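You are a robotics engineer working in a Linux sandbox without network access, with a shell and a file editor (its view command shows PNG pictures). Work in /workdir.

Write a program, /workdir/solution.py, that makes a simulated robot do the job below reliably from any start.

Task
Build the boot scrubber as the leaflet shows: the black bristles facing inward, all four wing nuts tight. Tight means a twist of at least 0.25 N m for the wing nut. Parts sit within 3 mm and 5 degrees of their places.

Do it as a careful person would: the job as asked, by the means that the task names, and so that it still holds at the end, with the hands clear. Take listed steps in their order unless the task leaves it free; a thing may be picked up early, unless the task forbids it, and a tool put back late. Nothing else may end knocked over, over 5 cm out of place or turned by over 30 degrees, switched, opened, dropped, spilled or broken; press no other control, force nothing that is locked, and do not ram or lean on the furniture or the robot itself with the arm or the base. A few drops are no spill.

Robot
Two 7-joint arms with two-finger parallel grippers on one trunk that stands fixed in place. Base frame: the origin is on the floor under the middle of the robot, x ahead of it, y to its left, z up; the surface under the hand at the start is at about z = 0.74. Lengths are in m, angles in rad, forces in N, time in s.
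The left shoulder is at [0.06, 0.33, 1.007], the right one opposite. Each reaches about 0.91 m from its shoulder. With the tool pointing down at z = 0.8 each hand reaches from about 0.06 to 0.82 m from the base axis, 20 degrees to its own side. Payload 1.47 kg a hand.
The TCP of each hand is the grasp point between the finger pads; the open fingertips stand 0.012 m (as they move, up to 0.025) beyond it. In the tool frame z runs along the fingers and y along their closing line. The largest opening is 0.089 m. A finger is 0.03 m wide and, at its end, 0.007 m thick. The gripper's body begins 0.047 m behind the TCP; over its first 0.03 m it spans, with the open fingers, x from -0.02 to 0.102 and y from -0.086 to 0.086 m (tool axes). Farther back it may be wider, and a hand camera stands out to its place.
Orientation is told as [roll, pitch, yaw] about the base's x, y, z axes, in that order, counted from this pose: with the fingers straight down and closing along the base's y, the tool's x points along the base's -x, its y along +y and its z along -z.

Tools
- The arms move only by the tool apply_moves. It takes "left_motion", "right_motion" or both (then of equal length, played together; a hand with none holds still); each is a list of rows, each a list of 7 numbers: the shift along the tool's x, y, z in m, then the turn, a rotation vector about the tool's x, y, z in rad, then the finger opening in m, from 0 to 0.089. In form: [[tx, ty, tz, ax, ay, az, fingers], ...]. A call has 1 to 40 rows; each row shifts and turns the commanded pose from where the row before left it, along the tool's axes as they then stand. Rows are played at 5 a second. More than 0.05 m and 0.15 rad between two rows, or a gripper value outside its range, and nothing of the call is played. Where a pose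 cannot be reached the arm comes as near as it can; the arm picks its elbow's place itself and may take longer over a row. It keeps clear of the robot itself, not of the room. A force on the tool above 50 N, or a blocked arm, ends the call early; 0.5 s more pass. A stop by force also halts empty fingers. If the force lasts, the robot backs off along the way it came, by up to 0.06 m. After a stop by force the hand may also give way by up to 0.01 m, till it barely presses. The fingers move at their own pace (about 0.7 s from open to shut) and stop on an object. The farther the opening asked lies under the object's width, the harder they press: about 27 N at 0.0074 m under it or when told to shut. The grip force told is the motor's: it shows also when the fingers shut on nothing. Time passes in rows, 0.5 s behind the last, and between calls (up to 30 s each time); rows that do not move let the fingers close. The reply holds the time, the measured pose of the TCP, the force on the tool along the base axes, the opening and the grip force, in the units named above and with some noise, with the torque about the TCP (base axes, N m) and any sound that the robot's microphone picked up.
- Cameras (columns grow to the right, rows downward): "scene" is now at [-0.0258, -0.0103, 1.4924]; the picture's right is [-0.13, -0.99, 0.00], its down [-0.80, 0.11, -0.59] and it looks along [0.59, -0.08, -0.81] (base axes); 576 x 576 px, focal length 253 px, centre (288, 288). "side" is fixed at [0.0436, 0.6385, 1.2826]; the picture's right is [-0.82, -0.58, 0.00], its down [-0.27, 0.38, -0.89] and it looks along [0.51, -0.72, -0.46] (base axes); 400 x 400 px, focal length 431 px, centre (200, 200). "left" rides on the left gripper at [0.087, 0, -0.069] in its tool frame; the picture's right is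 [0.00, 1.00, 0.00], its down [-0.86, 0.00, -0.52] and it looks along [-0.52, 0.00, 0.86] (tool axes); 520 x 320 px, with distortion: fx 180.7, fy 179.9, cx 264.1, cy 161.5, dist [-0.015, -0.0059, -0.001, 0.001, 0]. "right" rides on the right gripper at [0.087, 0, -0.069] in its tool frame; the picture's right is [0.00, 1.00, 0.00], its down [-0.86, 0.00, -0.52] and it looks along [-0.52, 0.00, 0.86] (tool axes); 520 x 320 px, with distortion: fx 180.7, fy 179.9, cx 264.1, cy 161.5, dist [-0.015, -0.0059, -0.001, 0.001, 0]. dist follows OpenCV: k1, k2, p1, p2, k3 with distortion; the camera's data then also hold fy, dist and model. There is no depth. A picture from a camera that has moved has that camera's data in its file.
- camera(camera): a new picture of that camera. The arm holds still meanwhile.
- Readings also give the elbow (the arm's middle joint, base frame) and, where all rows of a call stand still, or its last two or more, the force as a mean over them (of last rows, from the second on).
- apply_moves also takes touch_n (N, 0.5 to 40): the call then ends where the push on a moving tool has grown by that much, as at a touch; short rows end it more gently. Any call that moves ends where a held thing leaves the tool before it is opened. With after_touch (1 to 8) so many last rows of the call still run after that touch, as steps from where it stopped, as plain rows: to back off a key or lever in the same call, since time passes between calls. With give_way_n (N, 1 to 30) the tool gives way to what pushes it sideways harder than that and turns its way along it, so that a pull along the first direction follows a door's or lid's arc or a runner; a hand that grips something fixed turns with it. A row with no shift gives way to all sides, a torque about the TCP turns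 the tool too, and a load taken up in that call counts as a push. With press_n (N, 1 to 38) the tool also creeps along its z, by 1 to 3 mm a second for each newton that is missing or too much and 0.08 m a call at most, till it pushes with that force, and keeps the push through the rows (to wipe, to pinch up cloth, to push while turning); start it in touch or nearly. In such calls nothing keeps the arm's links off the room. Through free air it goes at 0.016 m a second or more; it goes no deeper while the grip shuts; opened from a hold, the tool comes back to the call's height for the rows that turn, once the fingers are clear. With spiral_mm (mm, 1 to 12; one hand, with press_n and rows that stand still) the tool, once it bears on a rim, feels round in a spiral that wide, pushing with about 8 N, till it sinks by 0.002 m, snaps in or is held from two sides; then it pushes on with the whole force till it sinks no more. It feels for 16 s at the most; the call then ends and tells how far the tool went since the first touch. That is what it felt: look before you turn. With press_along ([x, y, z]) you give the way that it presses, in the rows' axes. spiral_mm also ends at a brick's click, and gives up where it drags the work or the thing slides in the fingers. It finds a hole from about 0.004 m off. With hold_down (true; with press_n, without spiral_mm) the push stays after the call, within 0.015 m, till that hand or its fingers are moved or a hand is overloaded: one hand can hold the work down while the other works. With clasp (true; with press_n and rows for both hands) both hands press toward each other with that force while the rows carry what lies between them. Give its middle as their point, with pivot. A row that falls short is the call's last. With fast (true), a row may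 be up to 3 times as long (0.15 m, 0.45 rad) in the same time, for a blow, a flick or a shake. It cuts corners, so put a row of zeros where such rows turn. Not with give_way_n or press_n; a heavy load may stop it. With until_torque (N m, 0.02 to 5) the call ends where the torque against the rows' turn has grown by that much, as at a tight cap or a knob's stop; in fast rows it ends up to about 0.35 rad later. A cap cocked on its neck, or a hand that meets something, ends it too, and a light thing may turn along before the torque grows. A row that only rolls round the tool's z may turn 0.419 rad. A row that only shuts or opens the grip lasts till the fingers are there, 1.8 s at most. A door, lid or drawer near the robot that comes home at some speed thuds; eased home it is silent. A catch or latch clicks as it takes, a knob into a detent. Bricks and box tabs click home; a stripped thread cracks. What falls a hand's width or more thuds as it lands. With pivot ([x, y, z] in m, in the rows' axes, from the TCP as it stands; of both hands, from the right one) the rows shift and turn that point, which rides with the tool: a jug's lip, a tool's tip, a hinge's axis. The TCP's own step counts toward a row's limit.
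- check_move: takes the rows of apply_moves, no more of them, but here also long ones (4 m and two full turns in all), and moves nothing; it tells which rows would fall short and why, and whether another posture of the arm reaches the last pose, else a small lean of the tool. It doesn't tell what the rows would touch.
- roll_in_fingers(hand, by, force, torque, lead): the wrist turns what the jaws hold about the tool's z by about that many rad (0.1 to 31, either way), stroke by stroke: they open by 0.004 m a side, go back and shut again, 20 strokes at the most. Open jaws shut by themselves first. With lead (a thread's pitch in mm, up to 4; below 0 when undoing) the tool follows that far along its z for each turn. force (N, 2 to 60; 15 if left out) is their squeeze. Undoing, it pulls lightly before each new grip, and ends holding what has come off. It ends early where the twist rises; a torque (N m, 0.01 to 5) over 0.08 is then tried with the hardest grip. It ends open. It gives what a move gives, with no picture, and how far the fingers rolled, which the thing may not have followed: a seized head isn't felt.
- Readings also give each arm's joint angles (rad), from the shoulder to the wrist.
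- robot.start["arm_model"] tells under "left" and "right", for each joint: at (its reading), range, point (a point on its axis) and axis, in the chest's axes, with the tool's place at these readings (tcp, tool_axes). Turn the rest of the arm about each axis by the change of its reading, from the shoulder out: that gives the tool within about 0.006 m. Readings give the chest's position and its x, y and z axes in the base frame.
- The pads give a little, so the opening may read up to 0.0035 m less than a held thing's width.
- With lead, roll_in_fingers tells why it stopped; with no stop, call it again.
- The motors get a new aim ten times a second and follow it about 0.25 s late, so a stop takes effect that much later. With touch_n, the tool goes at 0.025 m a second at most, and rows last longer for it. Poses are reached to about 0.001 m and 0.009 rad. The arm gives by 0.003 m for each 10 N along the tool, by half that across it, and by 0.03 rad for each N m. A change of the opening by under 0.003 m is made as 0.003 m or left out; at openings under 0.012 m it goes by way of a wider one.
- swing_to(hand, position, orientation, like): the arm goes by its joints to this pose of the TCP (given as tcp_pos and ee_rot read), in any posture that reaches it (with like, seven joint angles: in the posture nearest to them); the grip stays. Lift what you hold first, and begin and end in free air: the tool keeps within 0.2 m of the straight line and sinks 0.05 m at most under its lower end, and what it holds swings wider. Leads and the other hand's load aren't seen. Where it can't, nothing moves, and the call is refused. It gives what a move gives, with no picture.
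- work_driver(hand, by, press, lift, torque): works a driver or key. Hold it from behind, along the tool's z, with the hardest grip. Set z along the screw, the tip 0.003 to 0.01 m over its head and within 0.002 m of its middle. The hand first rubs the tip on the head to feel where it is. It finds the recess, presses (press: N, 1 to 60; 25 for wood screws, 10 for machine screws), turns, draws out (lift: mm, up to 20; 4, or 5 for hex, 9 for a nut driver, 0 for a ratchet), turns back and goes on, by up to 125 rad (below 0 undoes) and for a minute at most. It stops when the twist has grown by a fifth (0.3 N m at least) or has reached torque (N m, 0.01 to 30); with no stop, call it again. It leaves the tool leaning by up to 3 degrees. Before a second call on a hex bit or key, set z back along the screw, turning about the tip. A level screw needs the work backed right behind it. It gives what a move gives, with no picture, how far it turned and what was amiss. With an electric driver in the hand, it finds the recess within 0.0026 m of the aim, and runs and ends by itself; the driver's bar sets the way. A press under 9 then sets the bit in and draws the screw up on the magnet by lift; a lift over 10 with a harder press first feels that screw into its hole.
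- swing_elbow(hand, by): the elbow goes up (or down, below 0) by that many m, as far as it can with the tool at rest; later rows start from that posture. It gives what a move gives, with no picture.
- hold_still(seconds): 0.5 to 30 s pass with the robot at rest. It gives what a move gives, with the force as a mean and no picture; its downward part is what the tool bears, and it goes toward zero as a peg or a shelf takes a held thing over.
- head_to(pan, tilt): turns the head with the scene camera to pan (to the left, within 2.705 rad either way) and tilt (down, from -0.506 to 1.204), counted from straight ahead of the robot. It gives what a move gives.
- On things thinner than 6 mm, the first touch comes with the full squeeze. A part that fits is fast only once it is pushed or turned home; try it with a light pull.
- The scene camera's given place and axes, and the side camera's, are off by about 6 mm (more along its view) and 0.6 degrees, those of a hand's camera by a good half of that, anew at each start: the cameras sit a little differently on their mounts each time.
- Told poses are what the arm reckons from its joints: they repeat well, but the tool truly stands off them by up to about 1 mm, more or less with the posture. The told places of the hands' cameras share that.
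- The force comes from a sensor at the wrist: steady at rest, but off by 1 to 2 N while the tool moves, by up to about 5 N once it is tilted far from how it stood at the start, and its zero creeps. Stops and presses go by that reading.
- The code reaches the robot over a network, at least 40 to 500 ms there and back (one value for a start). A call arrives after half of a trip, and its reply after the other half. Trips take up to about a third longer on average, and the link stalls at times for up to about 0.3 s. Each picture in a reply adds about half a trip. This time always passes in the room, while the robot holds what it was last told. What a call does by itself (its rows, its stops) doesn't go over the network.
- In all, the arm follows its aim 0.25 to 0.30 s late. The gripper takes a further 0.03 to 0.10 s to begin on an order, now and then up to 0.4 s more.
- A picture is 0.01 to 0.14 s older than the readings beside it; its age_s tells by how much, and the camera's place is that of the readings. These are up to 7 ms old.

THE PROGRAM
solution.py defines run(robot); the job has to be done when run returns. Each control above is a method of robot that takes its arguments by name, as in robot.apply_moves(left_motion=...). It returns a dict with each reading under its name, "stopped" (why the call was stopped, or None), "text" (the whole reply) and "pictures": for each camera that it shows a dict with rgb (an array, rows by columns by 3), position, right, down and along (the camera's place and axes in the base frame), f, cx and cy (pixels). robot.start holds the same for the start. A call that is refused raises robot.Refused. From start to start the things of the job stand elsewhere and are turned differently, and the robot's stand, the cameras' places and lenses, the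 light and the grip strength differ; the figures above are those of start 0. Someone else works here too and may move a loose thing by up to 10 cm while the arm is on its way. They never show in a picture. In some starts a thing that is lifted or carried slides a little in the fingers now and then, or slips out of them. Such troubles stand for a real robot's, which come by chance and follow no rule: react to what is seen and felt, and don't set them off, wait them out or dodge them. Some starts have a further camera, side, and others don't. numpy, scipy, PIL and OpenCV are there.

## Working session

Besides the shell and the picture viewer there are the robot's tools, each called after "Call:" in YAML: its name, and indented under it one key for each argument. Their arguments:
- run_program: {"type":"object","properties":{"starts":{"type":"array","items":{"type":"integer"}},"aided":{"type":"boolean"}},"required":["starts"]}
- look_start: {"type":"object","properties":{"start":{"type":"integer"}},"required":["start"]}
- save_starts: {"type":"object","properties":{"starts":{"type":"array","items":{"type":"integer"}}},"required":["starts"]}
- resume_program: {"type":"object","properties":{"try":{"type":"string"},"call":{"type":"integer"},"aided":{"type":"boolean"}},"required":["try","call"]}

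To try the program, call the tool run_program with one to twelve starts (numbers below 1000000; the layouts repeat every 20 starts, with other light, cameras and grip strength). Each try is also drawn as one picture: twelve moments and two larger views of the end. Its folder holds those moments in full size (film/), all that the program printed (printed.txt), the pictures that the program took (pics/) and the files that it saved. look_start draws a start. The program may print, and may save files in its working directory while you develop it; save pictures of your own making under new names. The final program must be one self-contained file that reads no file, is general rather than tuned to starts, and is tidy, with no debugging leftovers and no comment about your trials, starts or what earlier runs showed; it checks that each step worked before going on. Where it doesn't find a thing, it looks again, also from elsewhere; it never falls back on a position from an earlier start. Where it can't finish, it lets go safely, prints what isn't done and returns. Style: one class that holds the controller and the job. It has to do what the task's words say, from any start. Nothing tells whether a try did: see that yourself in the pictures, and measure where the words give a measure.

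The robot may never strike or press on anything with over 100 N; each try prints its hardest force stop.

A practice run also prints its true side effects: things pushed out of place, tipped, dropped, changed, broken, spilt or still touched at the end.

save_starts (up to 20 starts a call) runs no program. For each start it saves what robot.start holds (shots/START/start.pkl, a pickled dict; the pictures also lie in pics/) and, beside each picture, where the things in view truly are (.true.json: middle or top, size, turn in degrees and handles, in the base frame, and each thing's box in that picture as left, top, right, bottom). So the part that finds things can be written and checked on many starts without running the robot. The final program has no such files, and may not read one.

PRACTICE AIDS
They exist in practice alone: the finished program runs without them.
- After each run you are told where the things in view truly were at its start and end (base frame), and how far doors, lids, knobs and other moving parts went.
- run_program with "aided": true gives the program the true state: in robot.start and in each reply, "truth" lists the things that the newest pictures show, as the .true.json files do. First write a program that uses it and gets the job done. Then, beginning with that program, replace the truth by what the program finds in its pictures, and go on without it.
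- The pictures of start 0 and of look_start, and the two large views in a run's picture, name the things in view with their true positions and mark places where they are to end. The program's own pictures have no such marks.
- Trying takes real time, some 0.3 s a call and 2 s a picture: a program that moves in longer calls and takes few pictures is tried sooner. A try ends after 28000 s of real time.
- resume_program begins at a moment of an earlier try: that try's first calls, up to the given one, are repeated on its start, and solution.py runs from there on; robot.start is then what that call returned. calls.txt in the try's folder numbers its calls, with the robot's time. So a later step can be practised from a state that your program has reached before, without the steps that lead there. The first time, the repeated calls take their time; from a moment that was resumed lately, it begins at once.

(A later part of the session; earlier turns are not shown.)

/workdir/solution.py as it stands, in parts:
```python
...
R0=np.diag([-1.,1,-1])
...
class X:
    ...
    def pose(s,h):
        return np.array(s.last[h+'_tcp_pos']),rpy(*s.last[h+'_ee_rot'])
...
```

```bash
cd /workdir; ls -R runs/003_start0 | head -100; head -c 3500 runs/003_start0/printed.txt; cat runs/003_start0/calls.txt | cut -c1-200 | head -20
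```

```text
runs/003_start0:
calls.txt
film
film.png
pics
printed.txt
shots.pkl
solution.py

runs/003_start0/film:
00_0s.png
01_2s.png
02_14s.png
03_19s.png
04_26s.png
05_38s.png
06_43s.png
07_57s.png
08_62s.png
09_69s.png
10_75s.png
11_75s.png

runs/003_start0/pics:
000_left.json
000_left.png
000_right.json
000_right.png
000_scene.json
000_scene.png
000_side.json
000_side.png
002_scene.json
002_scene.png
004_left.json
004_left.png
007_left.json
007_left.png
009_left.json
009_left.png
011_left.json
011_left.png
014_left.json
014_left.png
016_left.json
016_left.png
018_left.json
018_left.png
021_left.json
021_left.png
023_left.json
023_left.png
025_left.json
025_left.png
028_left.json
028_left.png
030_left.json
030_left.png
033_left.json
033_left.png
036_left.json
036_left.png
038_left.json
038_left.png
041_left.json
041_left.png
043_left.json
043_left.png
046_left.json
046_left.png
048_left.json
048_left.png
051_left.json
051_left.png
055_right.json
055_right.png
057_right.json
057_right.png
059_right.json
059_right.png
062_right.json
062_right.png
064_right.json
064_right.png
067_scene.json
067_scene.png
/workdir/runs/003_start0 3.13.15 (main, Aug  5 2026, 12:25:43) [GCC 15.3.0] True ['Refused', 'start']
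[{'name': 'scrubber frame', 'centre': [0.481, -0.053, 0.794], 'size': [0.27, 0.225, 0.108], 'yaw': -1.0, 'tilt': 0, 'foot_top_z': [0.74, 0.848]}, {'name': 'sole brush', 'centre': [0.565, 0.186, 0.761], 'size': [0.05, 0.18, 0.042], 'yaw': -85.0, 'tilt': 0, 'foot_top_z': [0.74, 0.782]}, {'name': 'side brush', 'centre': [0.574, 0.291, 0.76], 'size': [0.056, 0.18, 0.04], 'yaw': -78.0, 'tilt': 0, 'foot_top_z': [0.74, 0.78]}, {'name': 'sole brush', 'centre': [0.552, -0.247, 0.761], 'size': [0.05, 0.18, 0.042], 'yaw': 98.0, 'tilt': 0, 'foot_top_z': [0.74, 0.782]}, {'name': 'side brush', 'centre': [0.693, -0.387, 0.76], 'size': [0.056, 0.18, 0.04], 'yaw': -120.0, 'tilt': 0, 'foot_top_z': [0.74, 0.78]}, {'name': 'mud bar', 'centre': [0.392, 0.214, 0.766], 'size': [0.14, 0.006, 0.045], 'yaw': -101.0, 'tilt': 0, 'foot_top_z': [0.744, 0.789]}, {'name': 'wing nut', 'centre': [0.663, -0.006, 0.751], 'size': [0.041, 0.018, 0.021], 'yaw': -67.0, 'tilt': 0, 'foot_top_z': [0.74, 0.761]}, {'name': 'wing nut', 'centre': [0.347, -0.342, 0.751], 'size': [0.041, 0.018, 0.021], 'yaw': 59.0, 'tilt': 0, 'foot_top_z': [0.74, 0.761]}, {'name': 'wing nut', 'centre': [0.343, -0.233, 0.751], 'size': [0.041, 0.018, 0.021], 'yaw': -80.0, 'tilt': 0, 'foot_top_z': [0.74, 0.761]}, {'name': 'wing nut', 'centre': [0.408, -0.5, 0.751], 'size': [0.041, 0.018, 0.021], 'yaw': 67.0, 'tilt': 0, 'foot_top_z': [0.74, 0.761]}, {'name': 'slotted rest', 'centre': [0.392, 0.214, 0.748], 'size': [0.1, 0.05, 0.016], 'yaw': -101.0, 'tilt': 0, 'foot_top_z': [0.74, 0.756]}, {'name': 'peg board', 'centre': [0.399, -0.305, 0.748], 'size': [0.23, 0.05, 0.017], 'yaw': -90.0, 'tilt': 0, 'foot_top_z': [0.74, 0.757]}, {'name': 'scrubber leaflet', 'centre': [0.837, 0.055, 0.873], 'size': [0.42, 0.193, 0.265], 'yaw': -79.0, 'tilt': 0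, 'foot_top_z': [0.74, 1.005]}]
go right [ 0.35 -0.4   1.09] [-0.0005 -0.0003  0.0003] [0.002 0.    0.   ] None []
t: 2.1
left_tcp_pos: [0.4563, 0.0767, 1.032]
left_ee_rot: [0.0, 0.0, 0.0]
left_force: [-0.1, 0.1, 0.1]
left_wrist_torque: [-0.01, -0.02, 0.0]
left_width: 0.0889
left_grip_force: 0.0
left_joint angles: [0.513, -0.03, 0.054, 1.887, 0.002, 1.283, -2.574]
left_elbow: [0.0971, 0.306, 1.3009]
right_tcp_pos: [0.3495, -0.4003, 1.0903]
right_ee_rot: [0.002, 0.0, 0.0]
right_force: [-0.1, 0.2, -0.2]
right_wrist_torque: [-0.04, -0.03, 0.0]
right_width: 0.0889
right_grip_force: 0.0
right_joint angles: [0.894, -0.901, -0.663, 2.19, -0.508, 1.714, -2.779]
right_elbow: [-0.043, -0.509, 1.2211]
right joints allow a turn about the tool's z of: [6.283, -1.222]
chest position: [0.0001, 0.0, 1.0071]
chest axes: [[1.0, -0.0001, 0.0], [0.0001, 1.0, 0.0], [0.0, 0.0, 1.0]]
head pan, tilt: [-0.133, 0.937]
taken ['stopped', 'text', 'taken', 'truth', 'pictures']
go left [0.7277 0.0338 0.9943] [0.0004 0.0007 0.0003] [ 0.004 -0.003  0.   ] None []
go left [0.8146 0.1933 0.9734] [ 0.0003 -0.0016 -0.0001] [-0.006   0.005  -0.0018] None []
go left [0.8318 0.1049 0.9734] [-0.0016 -0.0004 -0.0003] [-0.0006 -0.001   0.0044] None []
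go left [0.8509 0.0068 0.9734] [-0.0206  0.0991 -0.001 ] [-0.0006 -0.003   0.0044] None []
go left [ 0.868  -0.0816  0.9734] [-0.038   0.1853 -0.001 ] [-0.0006 -0.003   0.0044] None []
go left [ 0.8248 -0.09    0.9177] [0.0048 0.1903 0.0533] [-0.0026  0.001   0.0044] None []
go left [0.7981 0.0474 0.9177] [-0.0011  0.0001 -0.0006] [-0.002 -0.003  0.   ] None []
go l1 2.1 s apply_moves
2 2.3 s camera
3 5.4 s apply_moves
4 5.7 s camera
5 8.4 s apply_moves
6 8.6 s camera
7 10.4 s apply_moves
8 10.6 s camera
9 12.6 s apply_moves
10 12.8 s camera
11 13.9 s apply_moves
12 14.2 s camera
13 15.3 s apply_moves
14 15.5 s camera
15 17.3 s apply_moves
16 17.6 s camera
17 19.4 s apply_moves
18 19.6 s camera
19 22.4 s apply_moves
20 22.6 s camera
```

```bash
cd /workdir; cat > dev/mont.py <<'E'
import sys,cv2,numpy as np
# mont.py out cols scale [rot] files...
out=sys.argv[1]; cols=int(sys.argv[2]); sc=float(sys.argv[3]); fs=sys.argv[4:]
rot=fs[0]=='rot'
if rot: fs=fs[1:]
ims=[]
for f in fs:
    im=cv2.imread(f)
    if rot: im=im[::-1,::-1]
    im=cv2.resize(im,None,fx=sc,fy=sc,interpolation=cv2.INTER_CUBIC if sc>1 else cv2.INTER_AREA)
    cv2.putText(im,f.split('/')[-1][:-4],(3,14),0,.5,(0,255,255),1); ims.append(im)
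H=max(i.shape[0] for i in ims); W=max(i.shape[1] for i in ims)
rows=-(-len(ims)//cols); M=np.zeros((rows*H,cols*W,3),np.uint8)
for k,i in enumerate(ims): M[k//cols*H:k//cols*H+i.shape[0],k%cols*W:k%cols*W+i.shape[1]]=i
cv2.imwrite(out,M)
E
P=runs/003_start0/pics; python3 dev/mont.py view/a.png 2 1.8 rot $P/0{04,07,09,11,18,21}_left.png;  python3 dev/mont.py view/b.png 2 1.8 rot $P/0{23,25,28,30,33,36}_left.png; python3 dev/mont.py view/c.png 2 1.8 rot $P/0{38,41,43,46,48,51}_left.png; python3 dev/mont.py view/d.png 2 1.8 rot $P/0{55,57,59,62,64}_right.png; cat $P/004_left.json
```

```text
{"position": [0.6194, 0.0122, 1.0151], "right": [-0.1947, 0.9808, 0.0048], "down": [0.4948, 0.0939, 0.8639], "along": [0.8469, 0.1706, -0.5037], "f": 180.7, "cx": 264.1, "cy": 161.5, "fy": 179.9, "dist": [-0.015, -0.0059, -0.001, 0.001, 0], "model": "radial", "age_s": 0.077}
```

View /workdir/view/a.png

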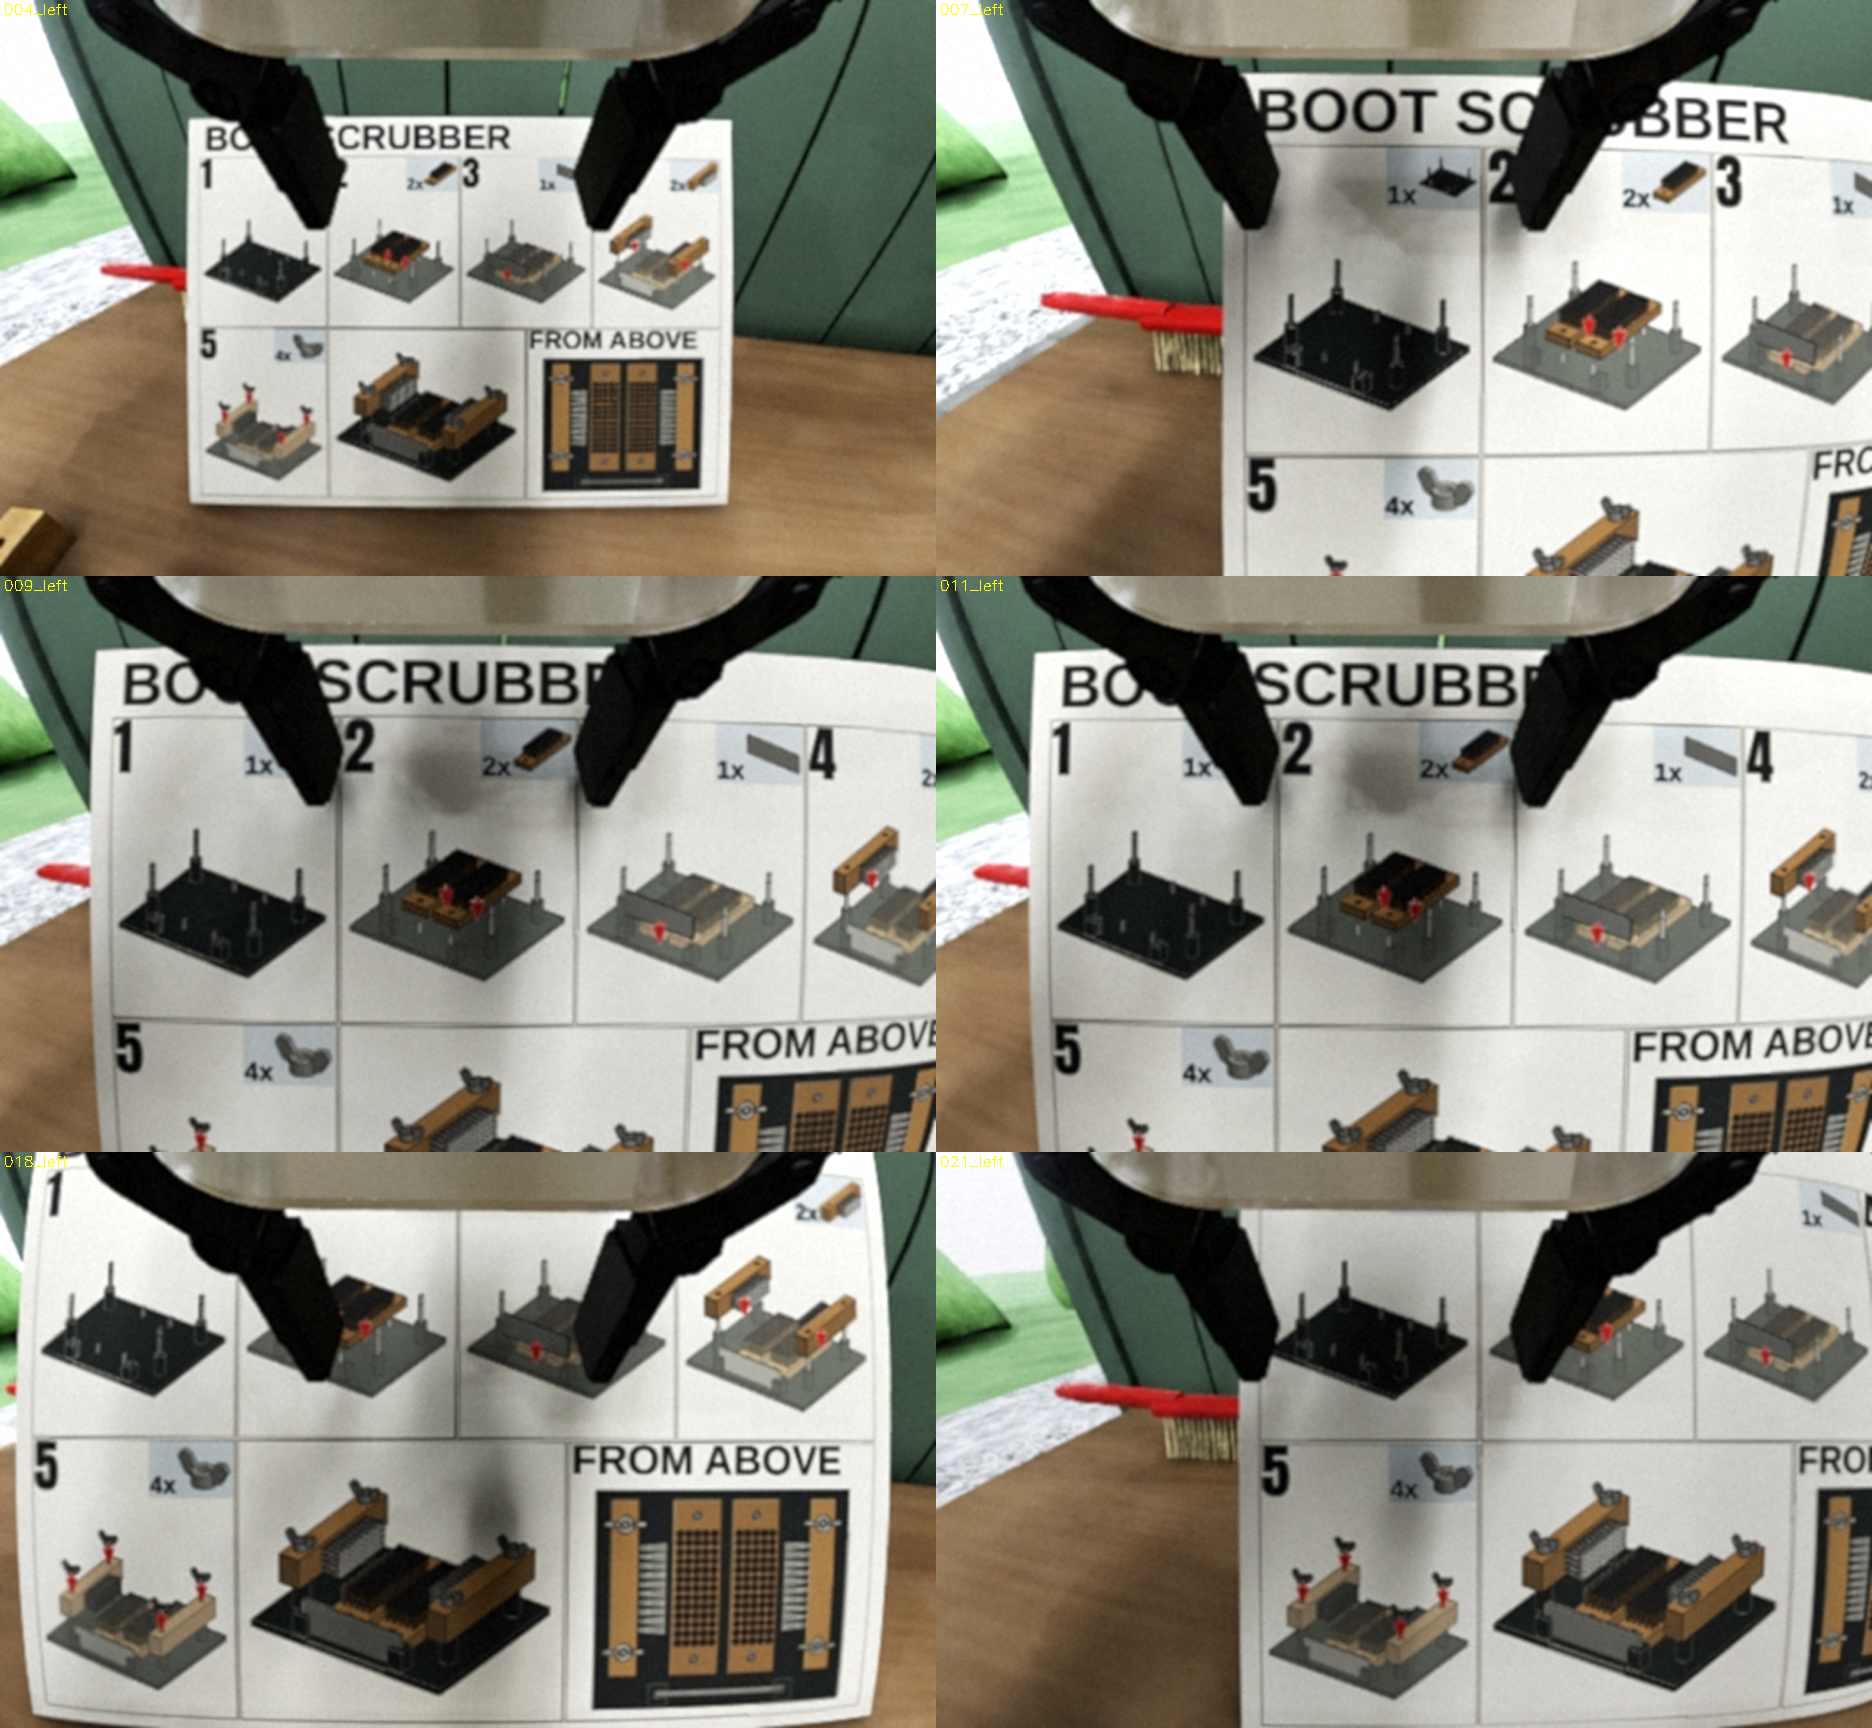

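View /workdir/view/b.png

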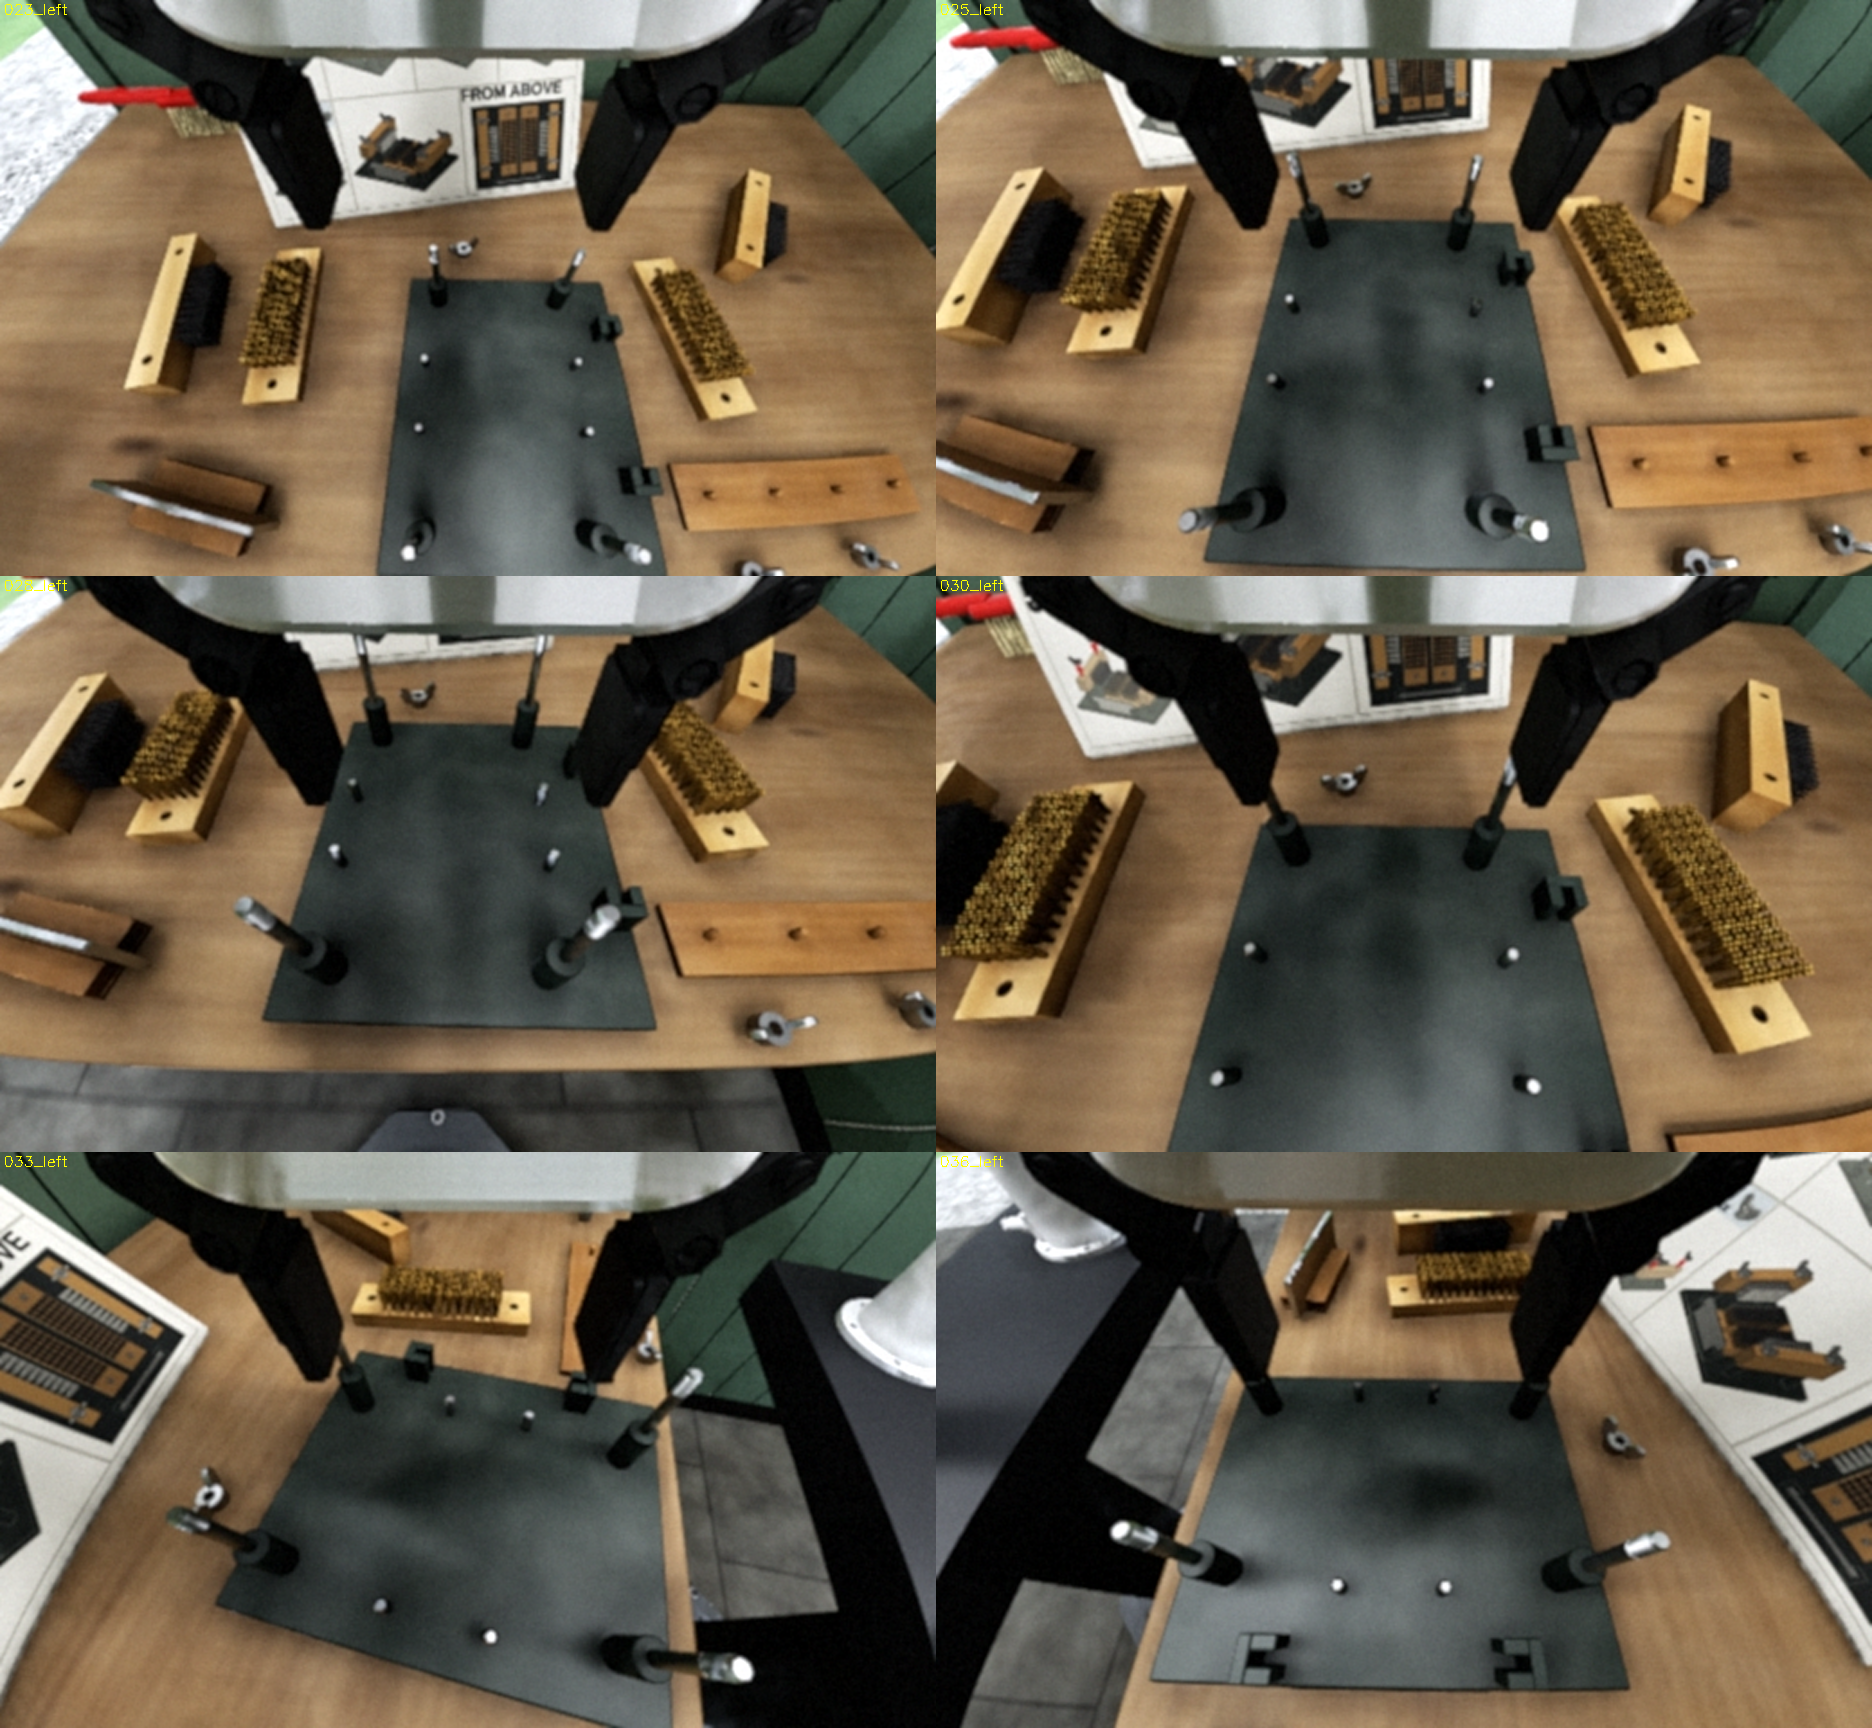

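View /workdir/view/c.png

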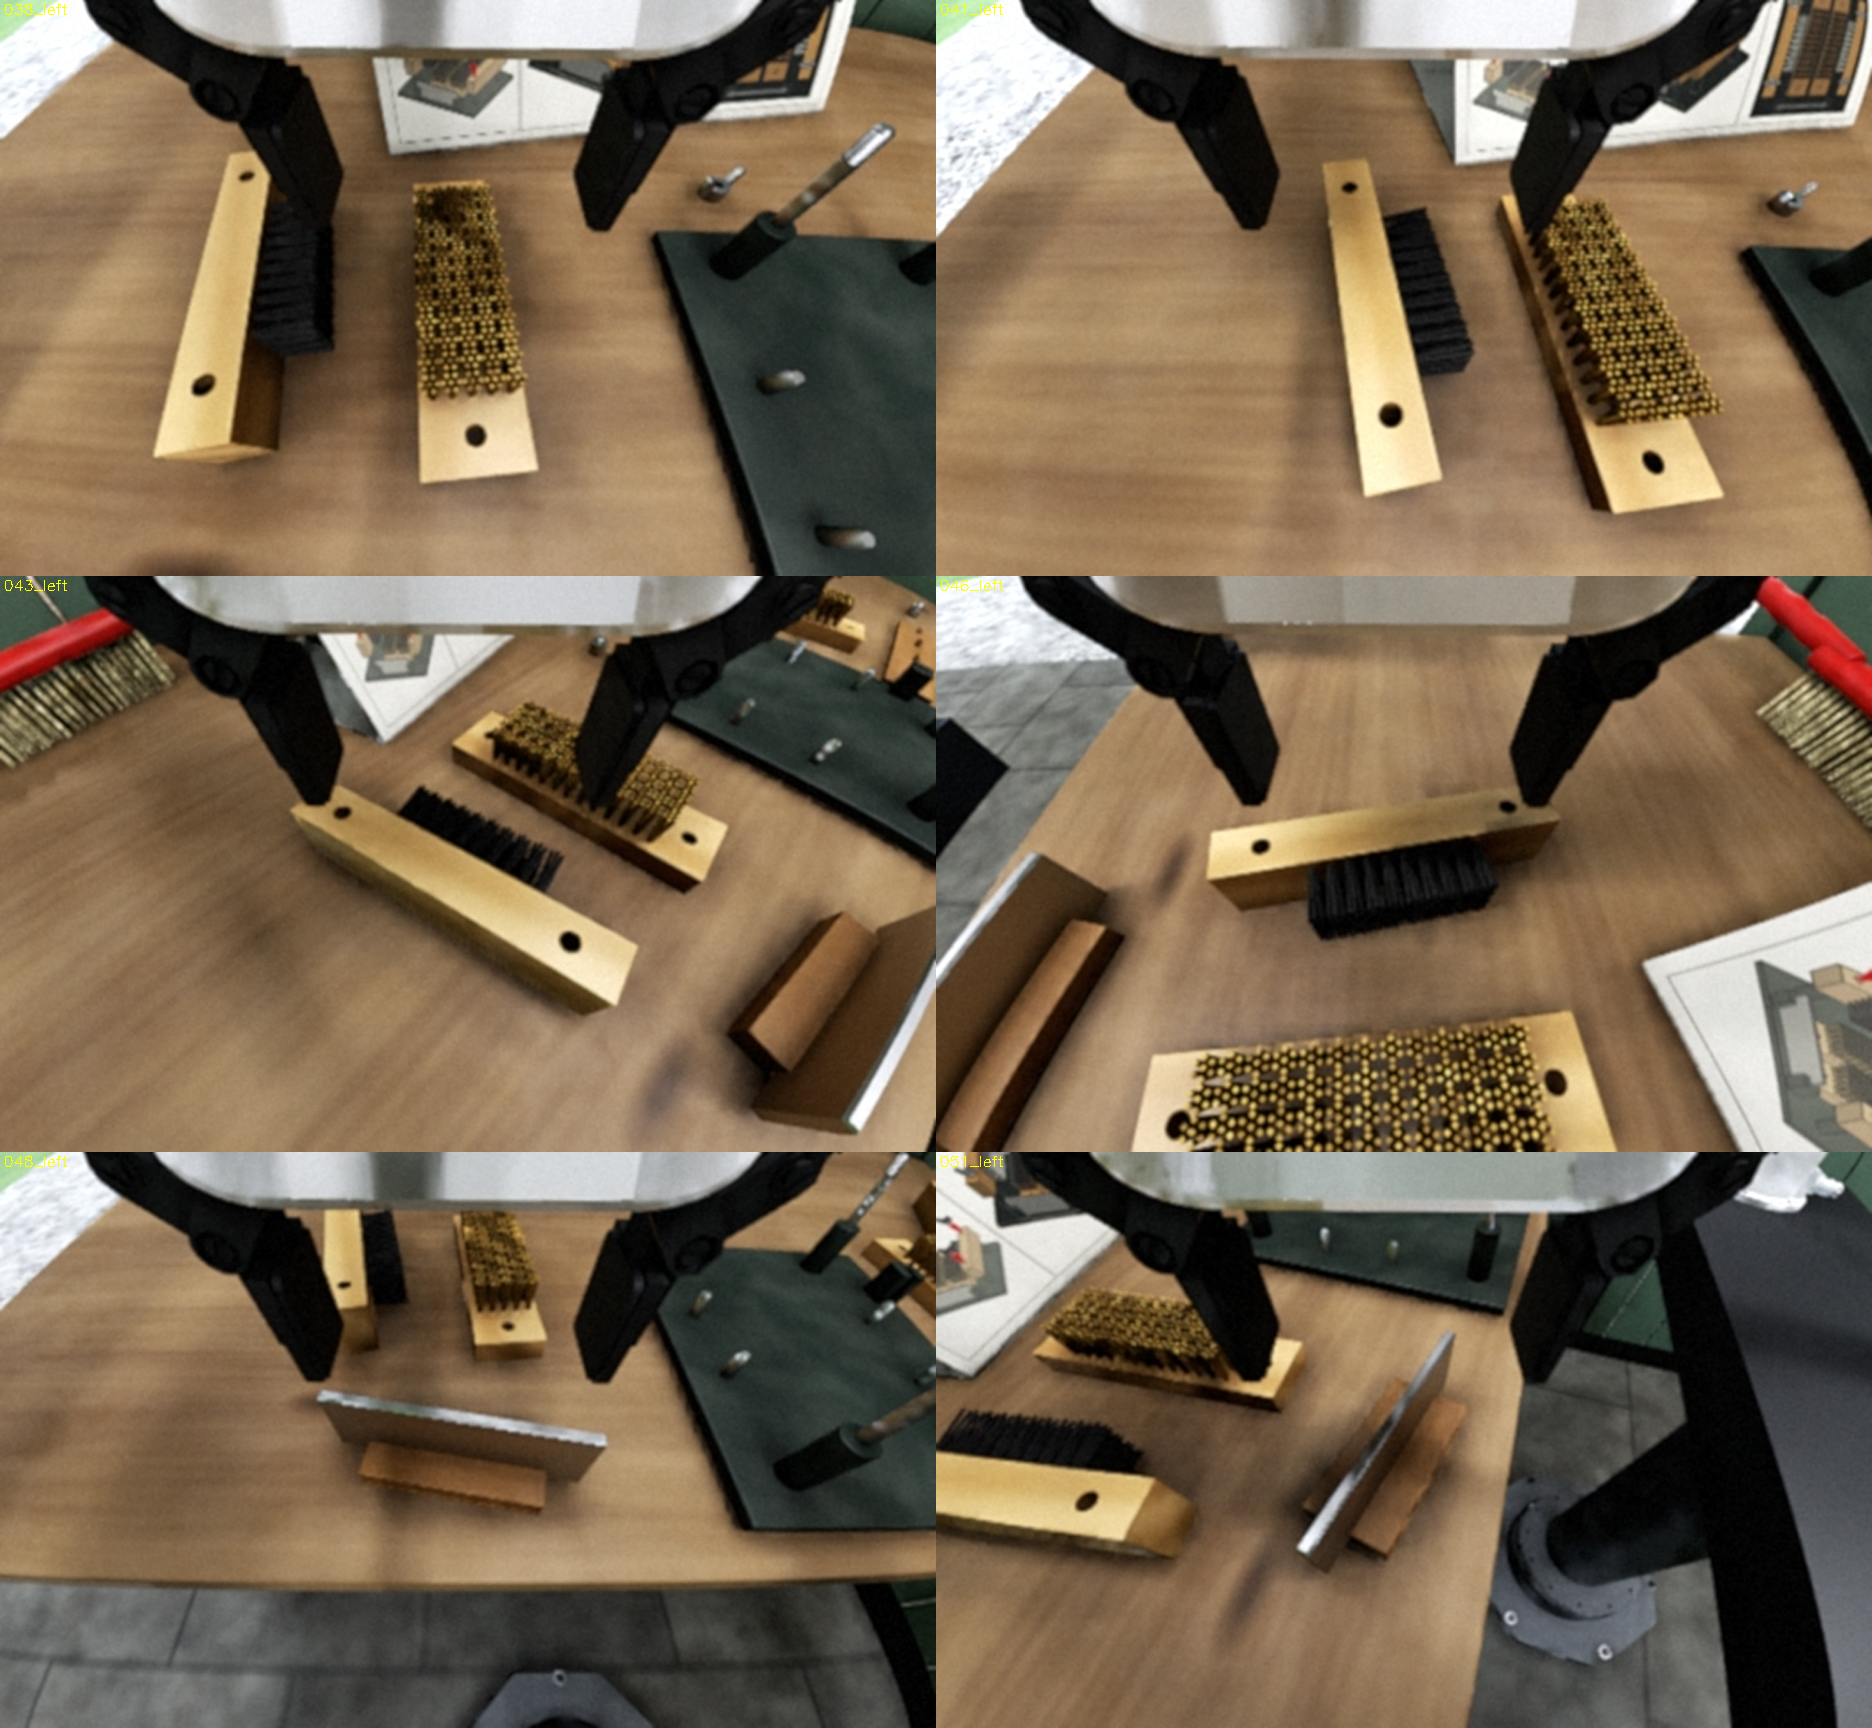

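View /workdir/view/d.png

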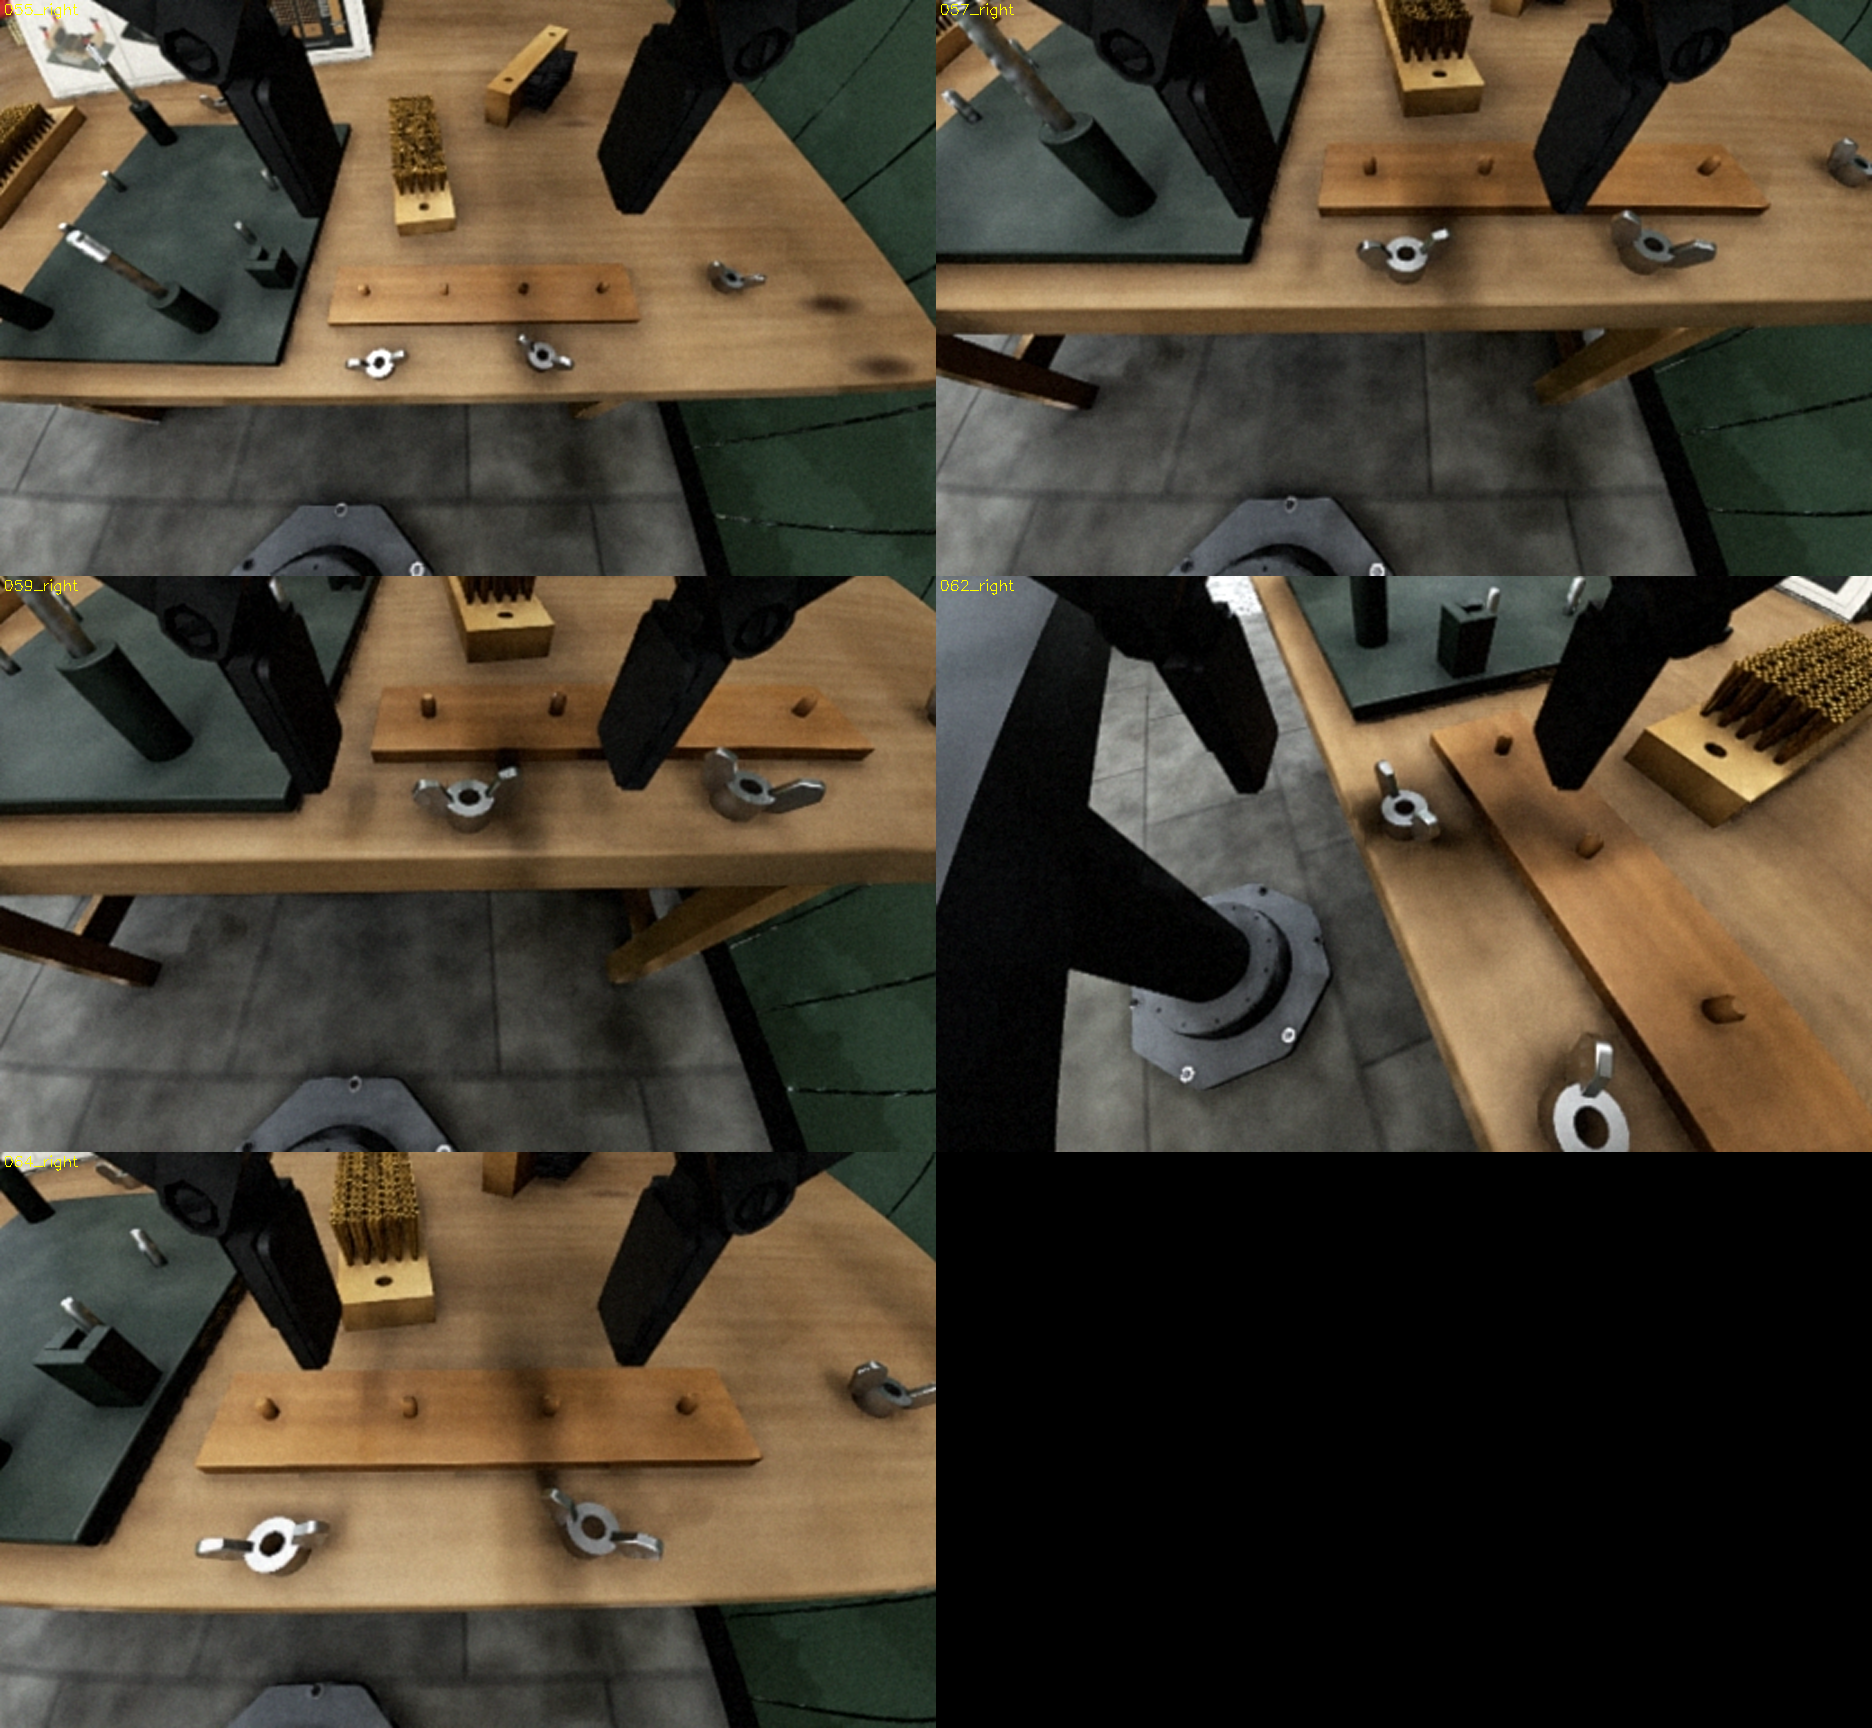

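```bash
cd /workdir; cat > dev/cam.py <<'E'
import numpy as np, cv2, json, glob
from scipy.spatial.transform import Rotation as Rot
from scipy.optimize import least_squares
from scipy import ndimage as ndi
def Rz(a): c,s=np.cos(a),np.sin(a); return np.array([[c,-s,0],[s,c,0],[0,0,1.]])
class Cam:
    def __init__(s,d,rgb=None,cal=None):
        s.rgb=d.get('rgb') if rgb is None else rgb
        s.p0=np.array(d['position'],float); R=np.array([d['right'],d['down'],d['along']],float).T
        u,_,v=np.linalg.svd(R); s.R0=u@v
        s.f=np.array([d['f'],d.get('fy',d['f'])]); s.c=np.array([d['cx'],d['cy']]); s.k=np.array(d.get('dist',np.zeros(5)),float)
        s.set(np.zeros(6) if cal is None else cal)
    def set(s,cal):
        s.p=s.p0+s.R0@cal[:3]; s.R=s.R0@Rot.from_rotvec(cal[3:6]).as_matrix()
        s.dc=np.array(cal[6:8]) if len(cal)>=8 else np.zeros(2)
        s.df=1+cal[8] if len(cal)>=9 else 1
        return s
    def proj(s,P):
        q=(np.asarray(P,float)-s.p)@s.R; z=np.maximum(q[...,2],1e-3); x=np.clip(q[...,0]/z,-2,2); y=np.clip(q[...,1]/z,-2,2)
        k1,k2,p1,p2,k3=s.k; r=x*x+y*y; rr=np.minimum(r,3.5); g=1+rr*(k1+rr*(k2+rr*k3))
        return np.stack([x*g+2*p1*x*y+p2*(r+2*x*x),y*g+p1*(r+2*y*y)+2*p2*x*y],-1)*s.f*s.df+s.c+s.dc
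    def ray(s,uv):
        t=(np.asarray(uv,float)-s.c-s.dc)/(s.f*s.df); x,y=t[...,0].copy(),t[...,1].copy(); k1,k2,p1,p2,k3=s.k
        for _ in range(12):
            r=x*x+y*y; g=1+r*(k1+r*(k2+r*k3))
            x,y=(t[...,0]-2*p1*x*y-p2*(r+2*x*x))/g,(t[...,1]-p1*(r+2*y*y)-2*p2*x*y)/g
        return np.stack([x,y,np.ones_like(x)],-1)@s.R.T
    def on(s,uv,z):
        d=s.ray(uv); return s.p+d*((z-s.p[2])/d[...,2])[...,None]
def load(f,cal=None):
    return Cam(json.load(open(f[:-4]+'.json')),cv2.imread(f)[...,::-1].copy(),cal)
def samp(im,uv):
    sh=uv.shape[:-1]; u=uv.reshape(-1,2).astype(np.float32); n=len(u); W=1024; pad=(-n)%W
    u=np.vstack([u,np.zeros((pad,2),np.float32)]).reshape(-1,W,2)
    o=cv2.remap(im,u,None,cv2.INTER_CUBIC,borderMode=cv2.BORDER_REPLICATE)
    return o.reshape((-1,)+im.shape[2:])[:n].reshape(sh+im.shape[2:])
def ortho(c,O,ex,ey,w,h,res):
    a=np.arange(-w/2,w/2,res); b=np.arange(h/2,-h/2,-res)
    P=np.array(O)+a[None,:,None]*np.array(ex)+b[:,None,None]*np.array(ey)
    return cv2.remap(c.rgb,c.proj(P).astype(np.float32),None,cv2.INTER_CUBIC)
E
cat > dev/cal0.py <<'E'
from cam import *
import sys
P='../runs/003_start0/pics/'
def plate_pts(c,pose,dims,n=40):
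    L,W,T=dims; R=Rz(pose[2]); O=np.array([pose[0],pose[1],.74]); cl=(c.p-O)@R
    out=[]
    t=np.linspace(-.93,.93,n)
    for ax,sg in [(0,1),(0,-1),(1,1),(1,-1)]:
        h=[L/2,W/2]; p=np.zeros((n,5)); p[:,ax]=sg; p[:,1-ax]=t; p[:,2]=0 if cl[ax]*sg>h[ax] else 1; p[:,3+ax]=sg; out.append(p)
    return np.vstack(out)
def world(p,pose,dims): return (p[:,:3]*[dims[0]/2,dims[1]/2,dims[2]])@Rz(pose[2]).T+[pose[0],pose[1],.74]
def fit(cams,x,rng):
    obs=[]
    for c in cams:
        c.set(x[:6]); p=plate_pts(c,x[6:9],x[9:12]); X=world(p,x[6:9],x[9:12]); uv=c.proj(X)
        N=np.c_[p[:,3:5],p[:,0]*0]@Rz(x[8]).T; T=np.cross([0,0,1],N)
        t=c.proj(X+T*1e-3)-uv; t/=np.linalg.norm(t,axis=1)[:,None]+1e-9; n=np.c_[t[:,1],-t[:,0]]; n*=np.sign(((c.proj(X+N*1e-3)-uv)*n).sum(1))[:,None]
        s=np.arange(-rng-1,rng+1.01,.25); g=c.rgb.astype(np.float32)[...,0]
        pr=np.mean([samp(g,uv[:,None]+n[:,None]*s[None,:,None]+t[:,None]*k) for k in(-1,0,1)],0)
        d=ndi.gaussian_filter1d(pr,2.5,axis=1,order=1)*4; i=d[:,4:-4].argmax(1)+4; k=np.arange(len(i))
        a,b,e=d[k,i-1],d[k,i],d[k,i+1]; off=s[i]+.25*.5*(a-e)/np.minimum(a-2*b+e,-1e-6)
        ok=(b>15)&(uv[:,0]>5)&(uv[:,0]<515)&(uv[:,1]>5)&(uv[:,1]<315)&(i>4)&(i<len(s)-5)&~((uv[:,1]>185)&(abs(abs(uv[:,0]-264)-110)<50))&(uv[:,1]<285)
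        obs.append((c,p[ok],uv[ok]+n[ok]*off[ok,None],n[ok]))
    def res(x,sep=False):
        r=[((c.set(x[:6]).proj(world(p,x[6:9],x[9:12]))-u)*n).sum(1)+x[12]*(p[:,2]==0)+x[13]*(p[:,2]==1) for c,p,u,n in obs]
        if sep: return r
        return np.concatenate(r+[(x[9:11]-[.27,.225])*1e5,[(x[11]-.006)*1e3]])
    x=least_squares(res,x,loss='cauchy',f_scale=.4,x_scale='jac').x
    return x,res(x,True),obs
if __name__=='__main__':
  np.set_printoptions(precision=4,suppress=True,linewidth=150)
  for nm,ids in(('left',[0,23,25,28,30,33,36,38,41,43,48,51]),('right',[0,55,57,59,62,64])):
    cams=[load(P+f'{i:03d}_{nm}.png') for i in ids]
    x=np.array([0,0,0,0,0,0,.481,-.053,np.radians(-1),.27,.225,.006,0,0])
    for rng in(12,8,5,3,2,2):
        x,r,obs=fit(cams,x,rng)
    print(nm,x,[(len(a),round(float(np.median(abs(a))),2)) for a in r if len(a)])
    np.save(f'cal0_{nm}.npy',x)
E
cd dev; python3 cal0.py
```

```text
left [ 0.0011  0.002  -0.0048 -0.0029 -0.004  -0.0041  0.4811 -0.0532 -0.0204  0.27    0.225   0.0115 -0.0309 -0.0062] [(140, 0.16), (115, 0.18), (103, 0.27), (109, 0.16), (86, 0.13), (132, 0.17), (139, 0.15), (41, 0.2), (36, 0.34), (33, 0.25), (59, 0.42), (30, 1.62)]
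right [-0.0005  0.0014  0.0135  0.0021  0.0025  0.001   0.4814 -0.0549 -0.0086  0.27    0.225   0.0078 -0.0674 -0.0904] [(147, 0.09), (86, 0.1), (51, 0.15), (21, 0.07), (34, 0.11), (8, 0.18)]
```

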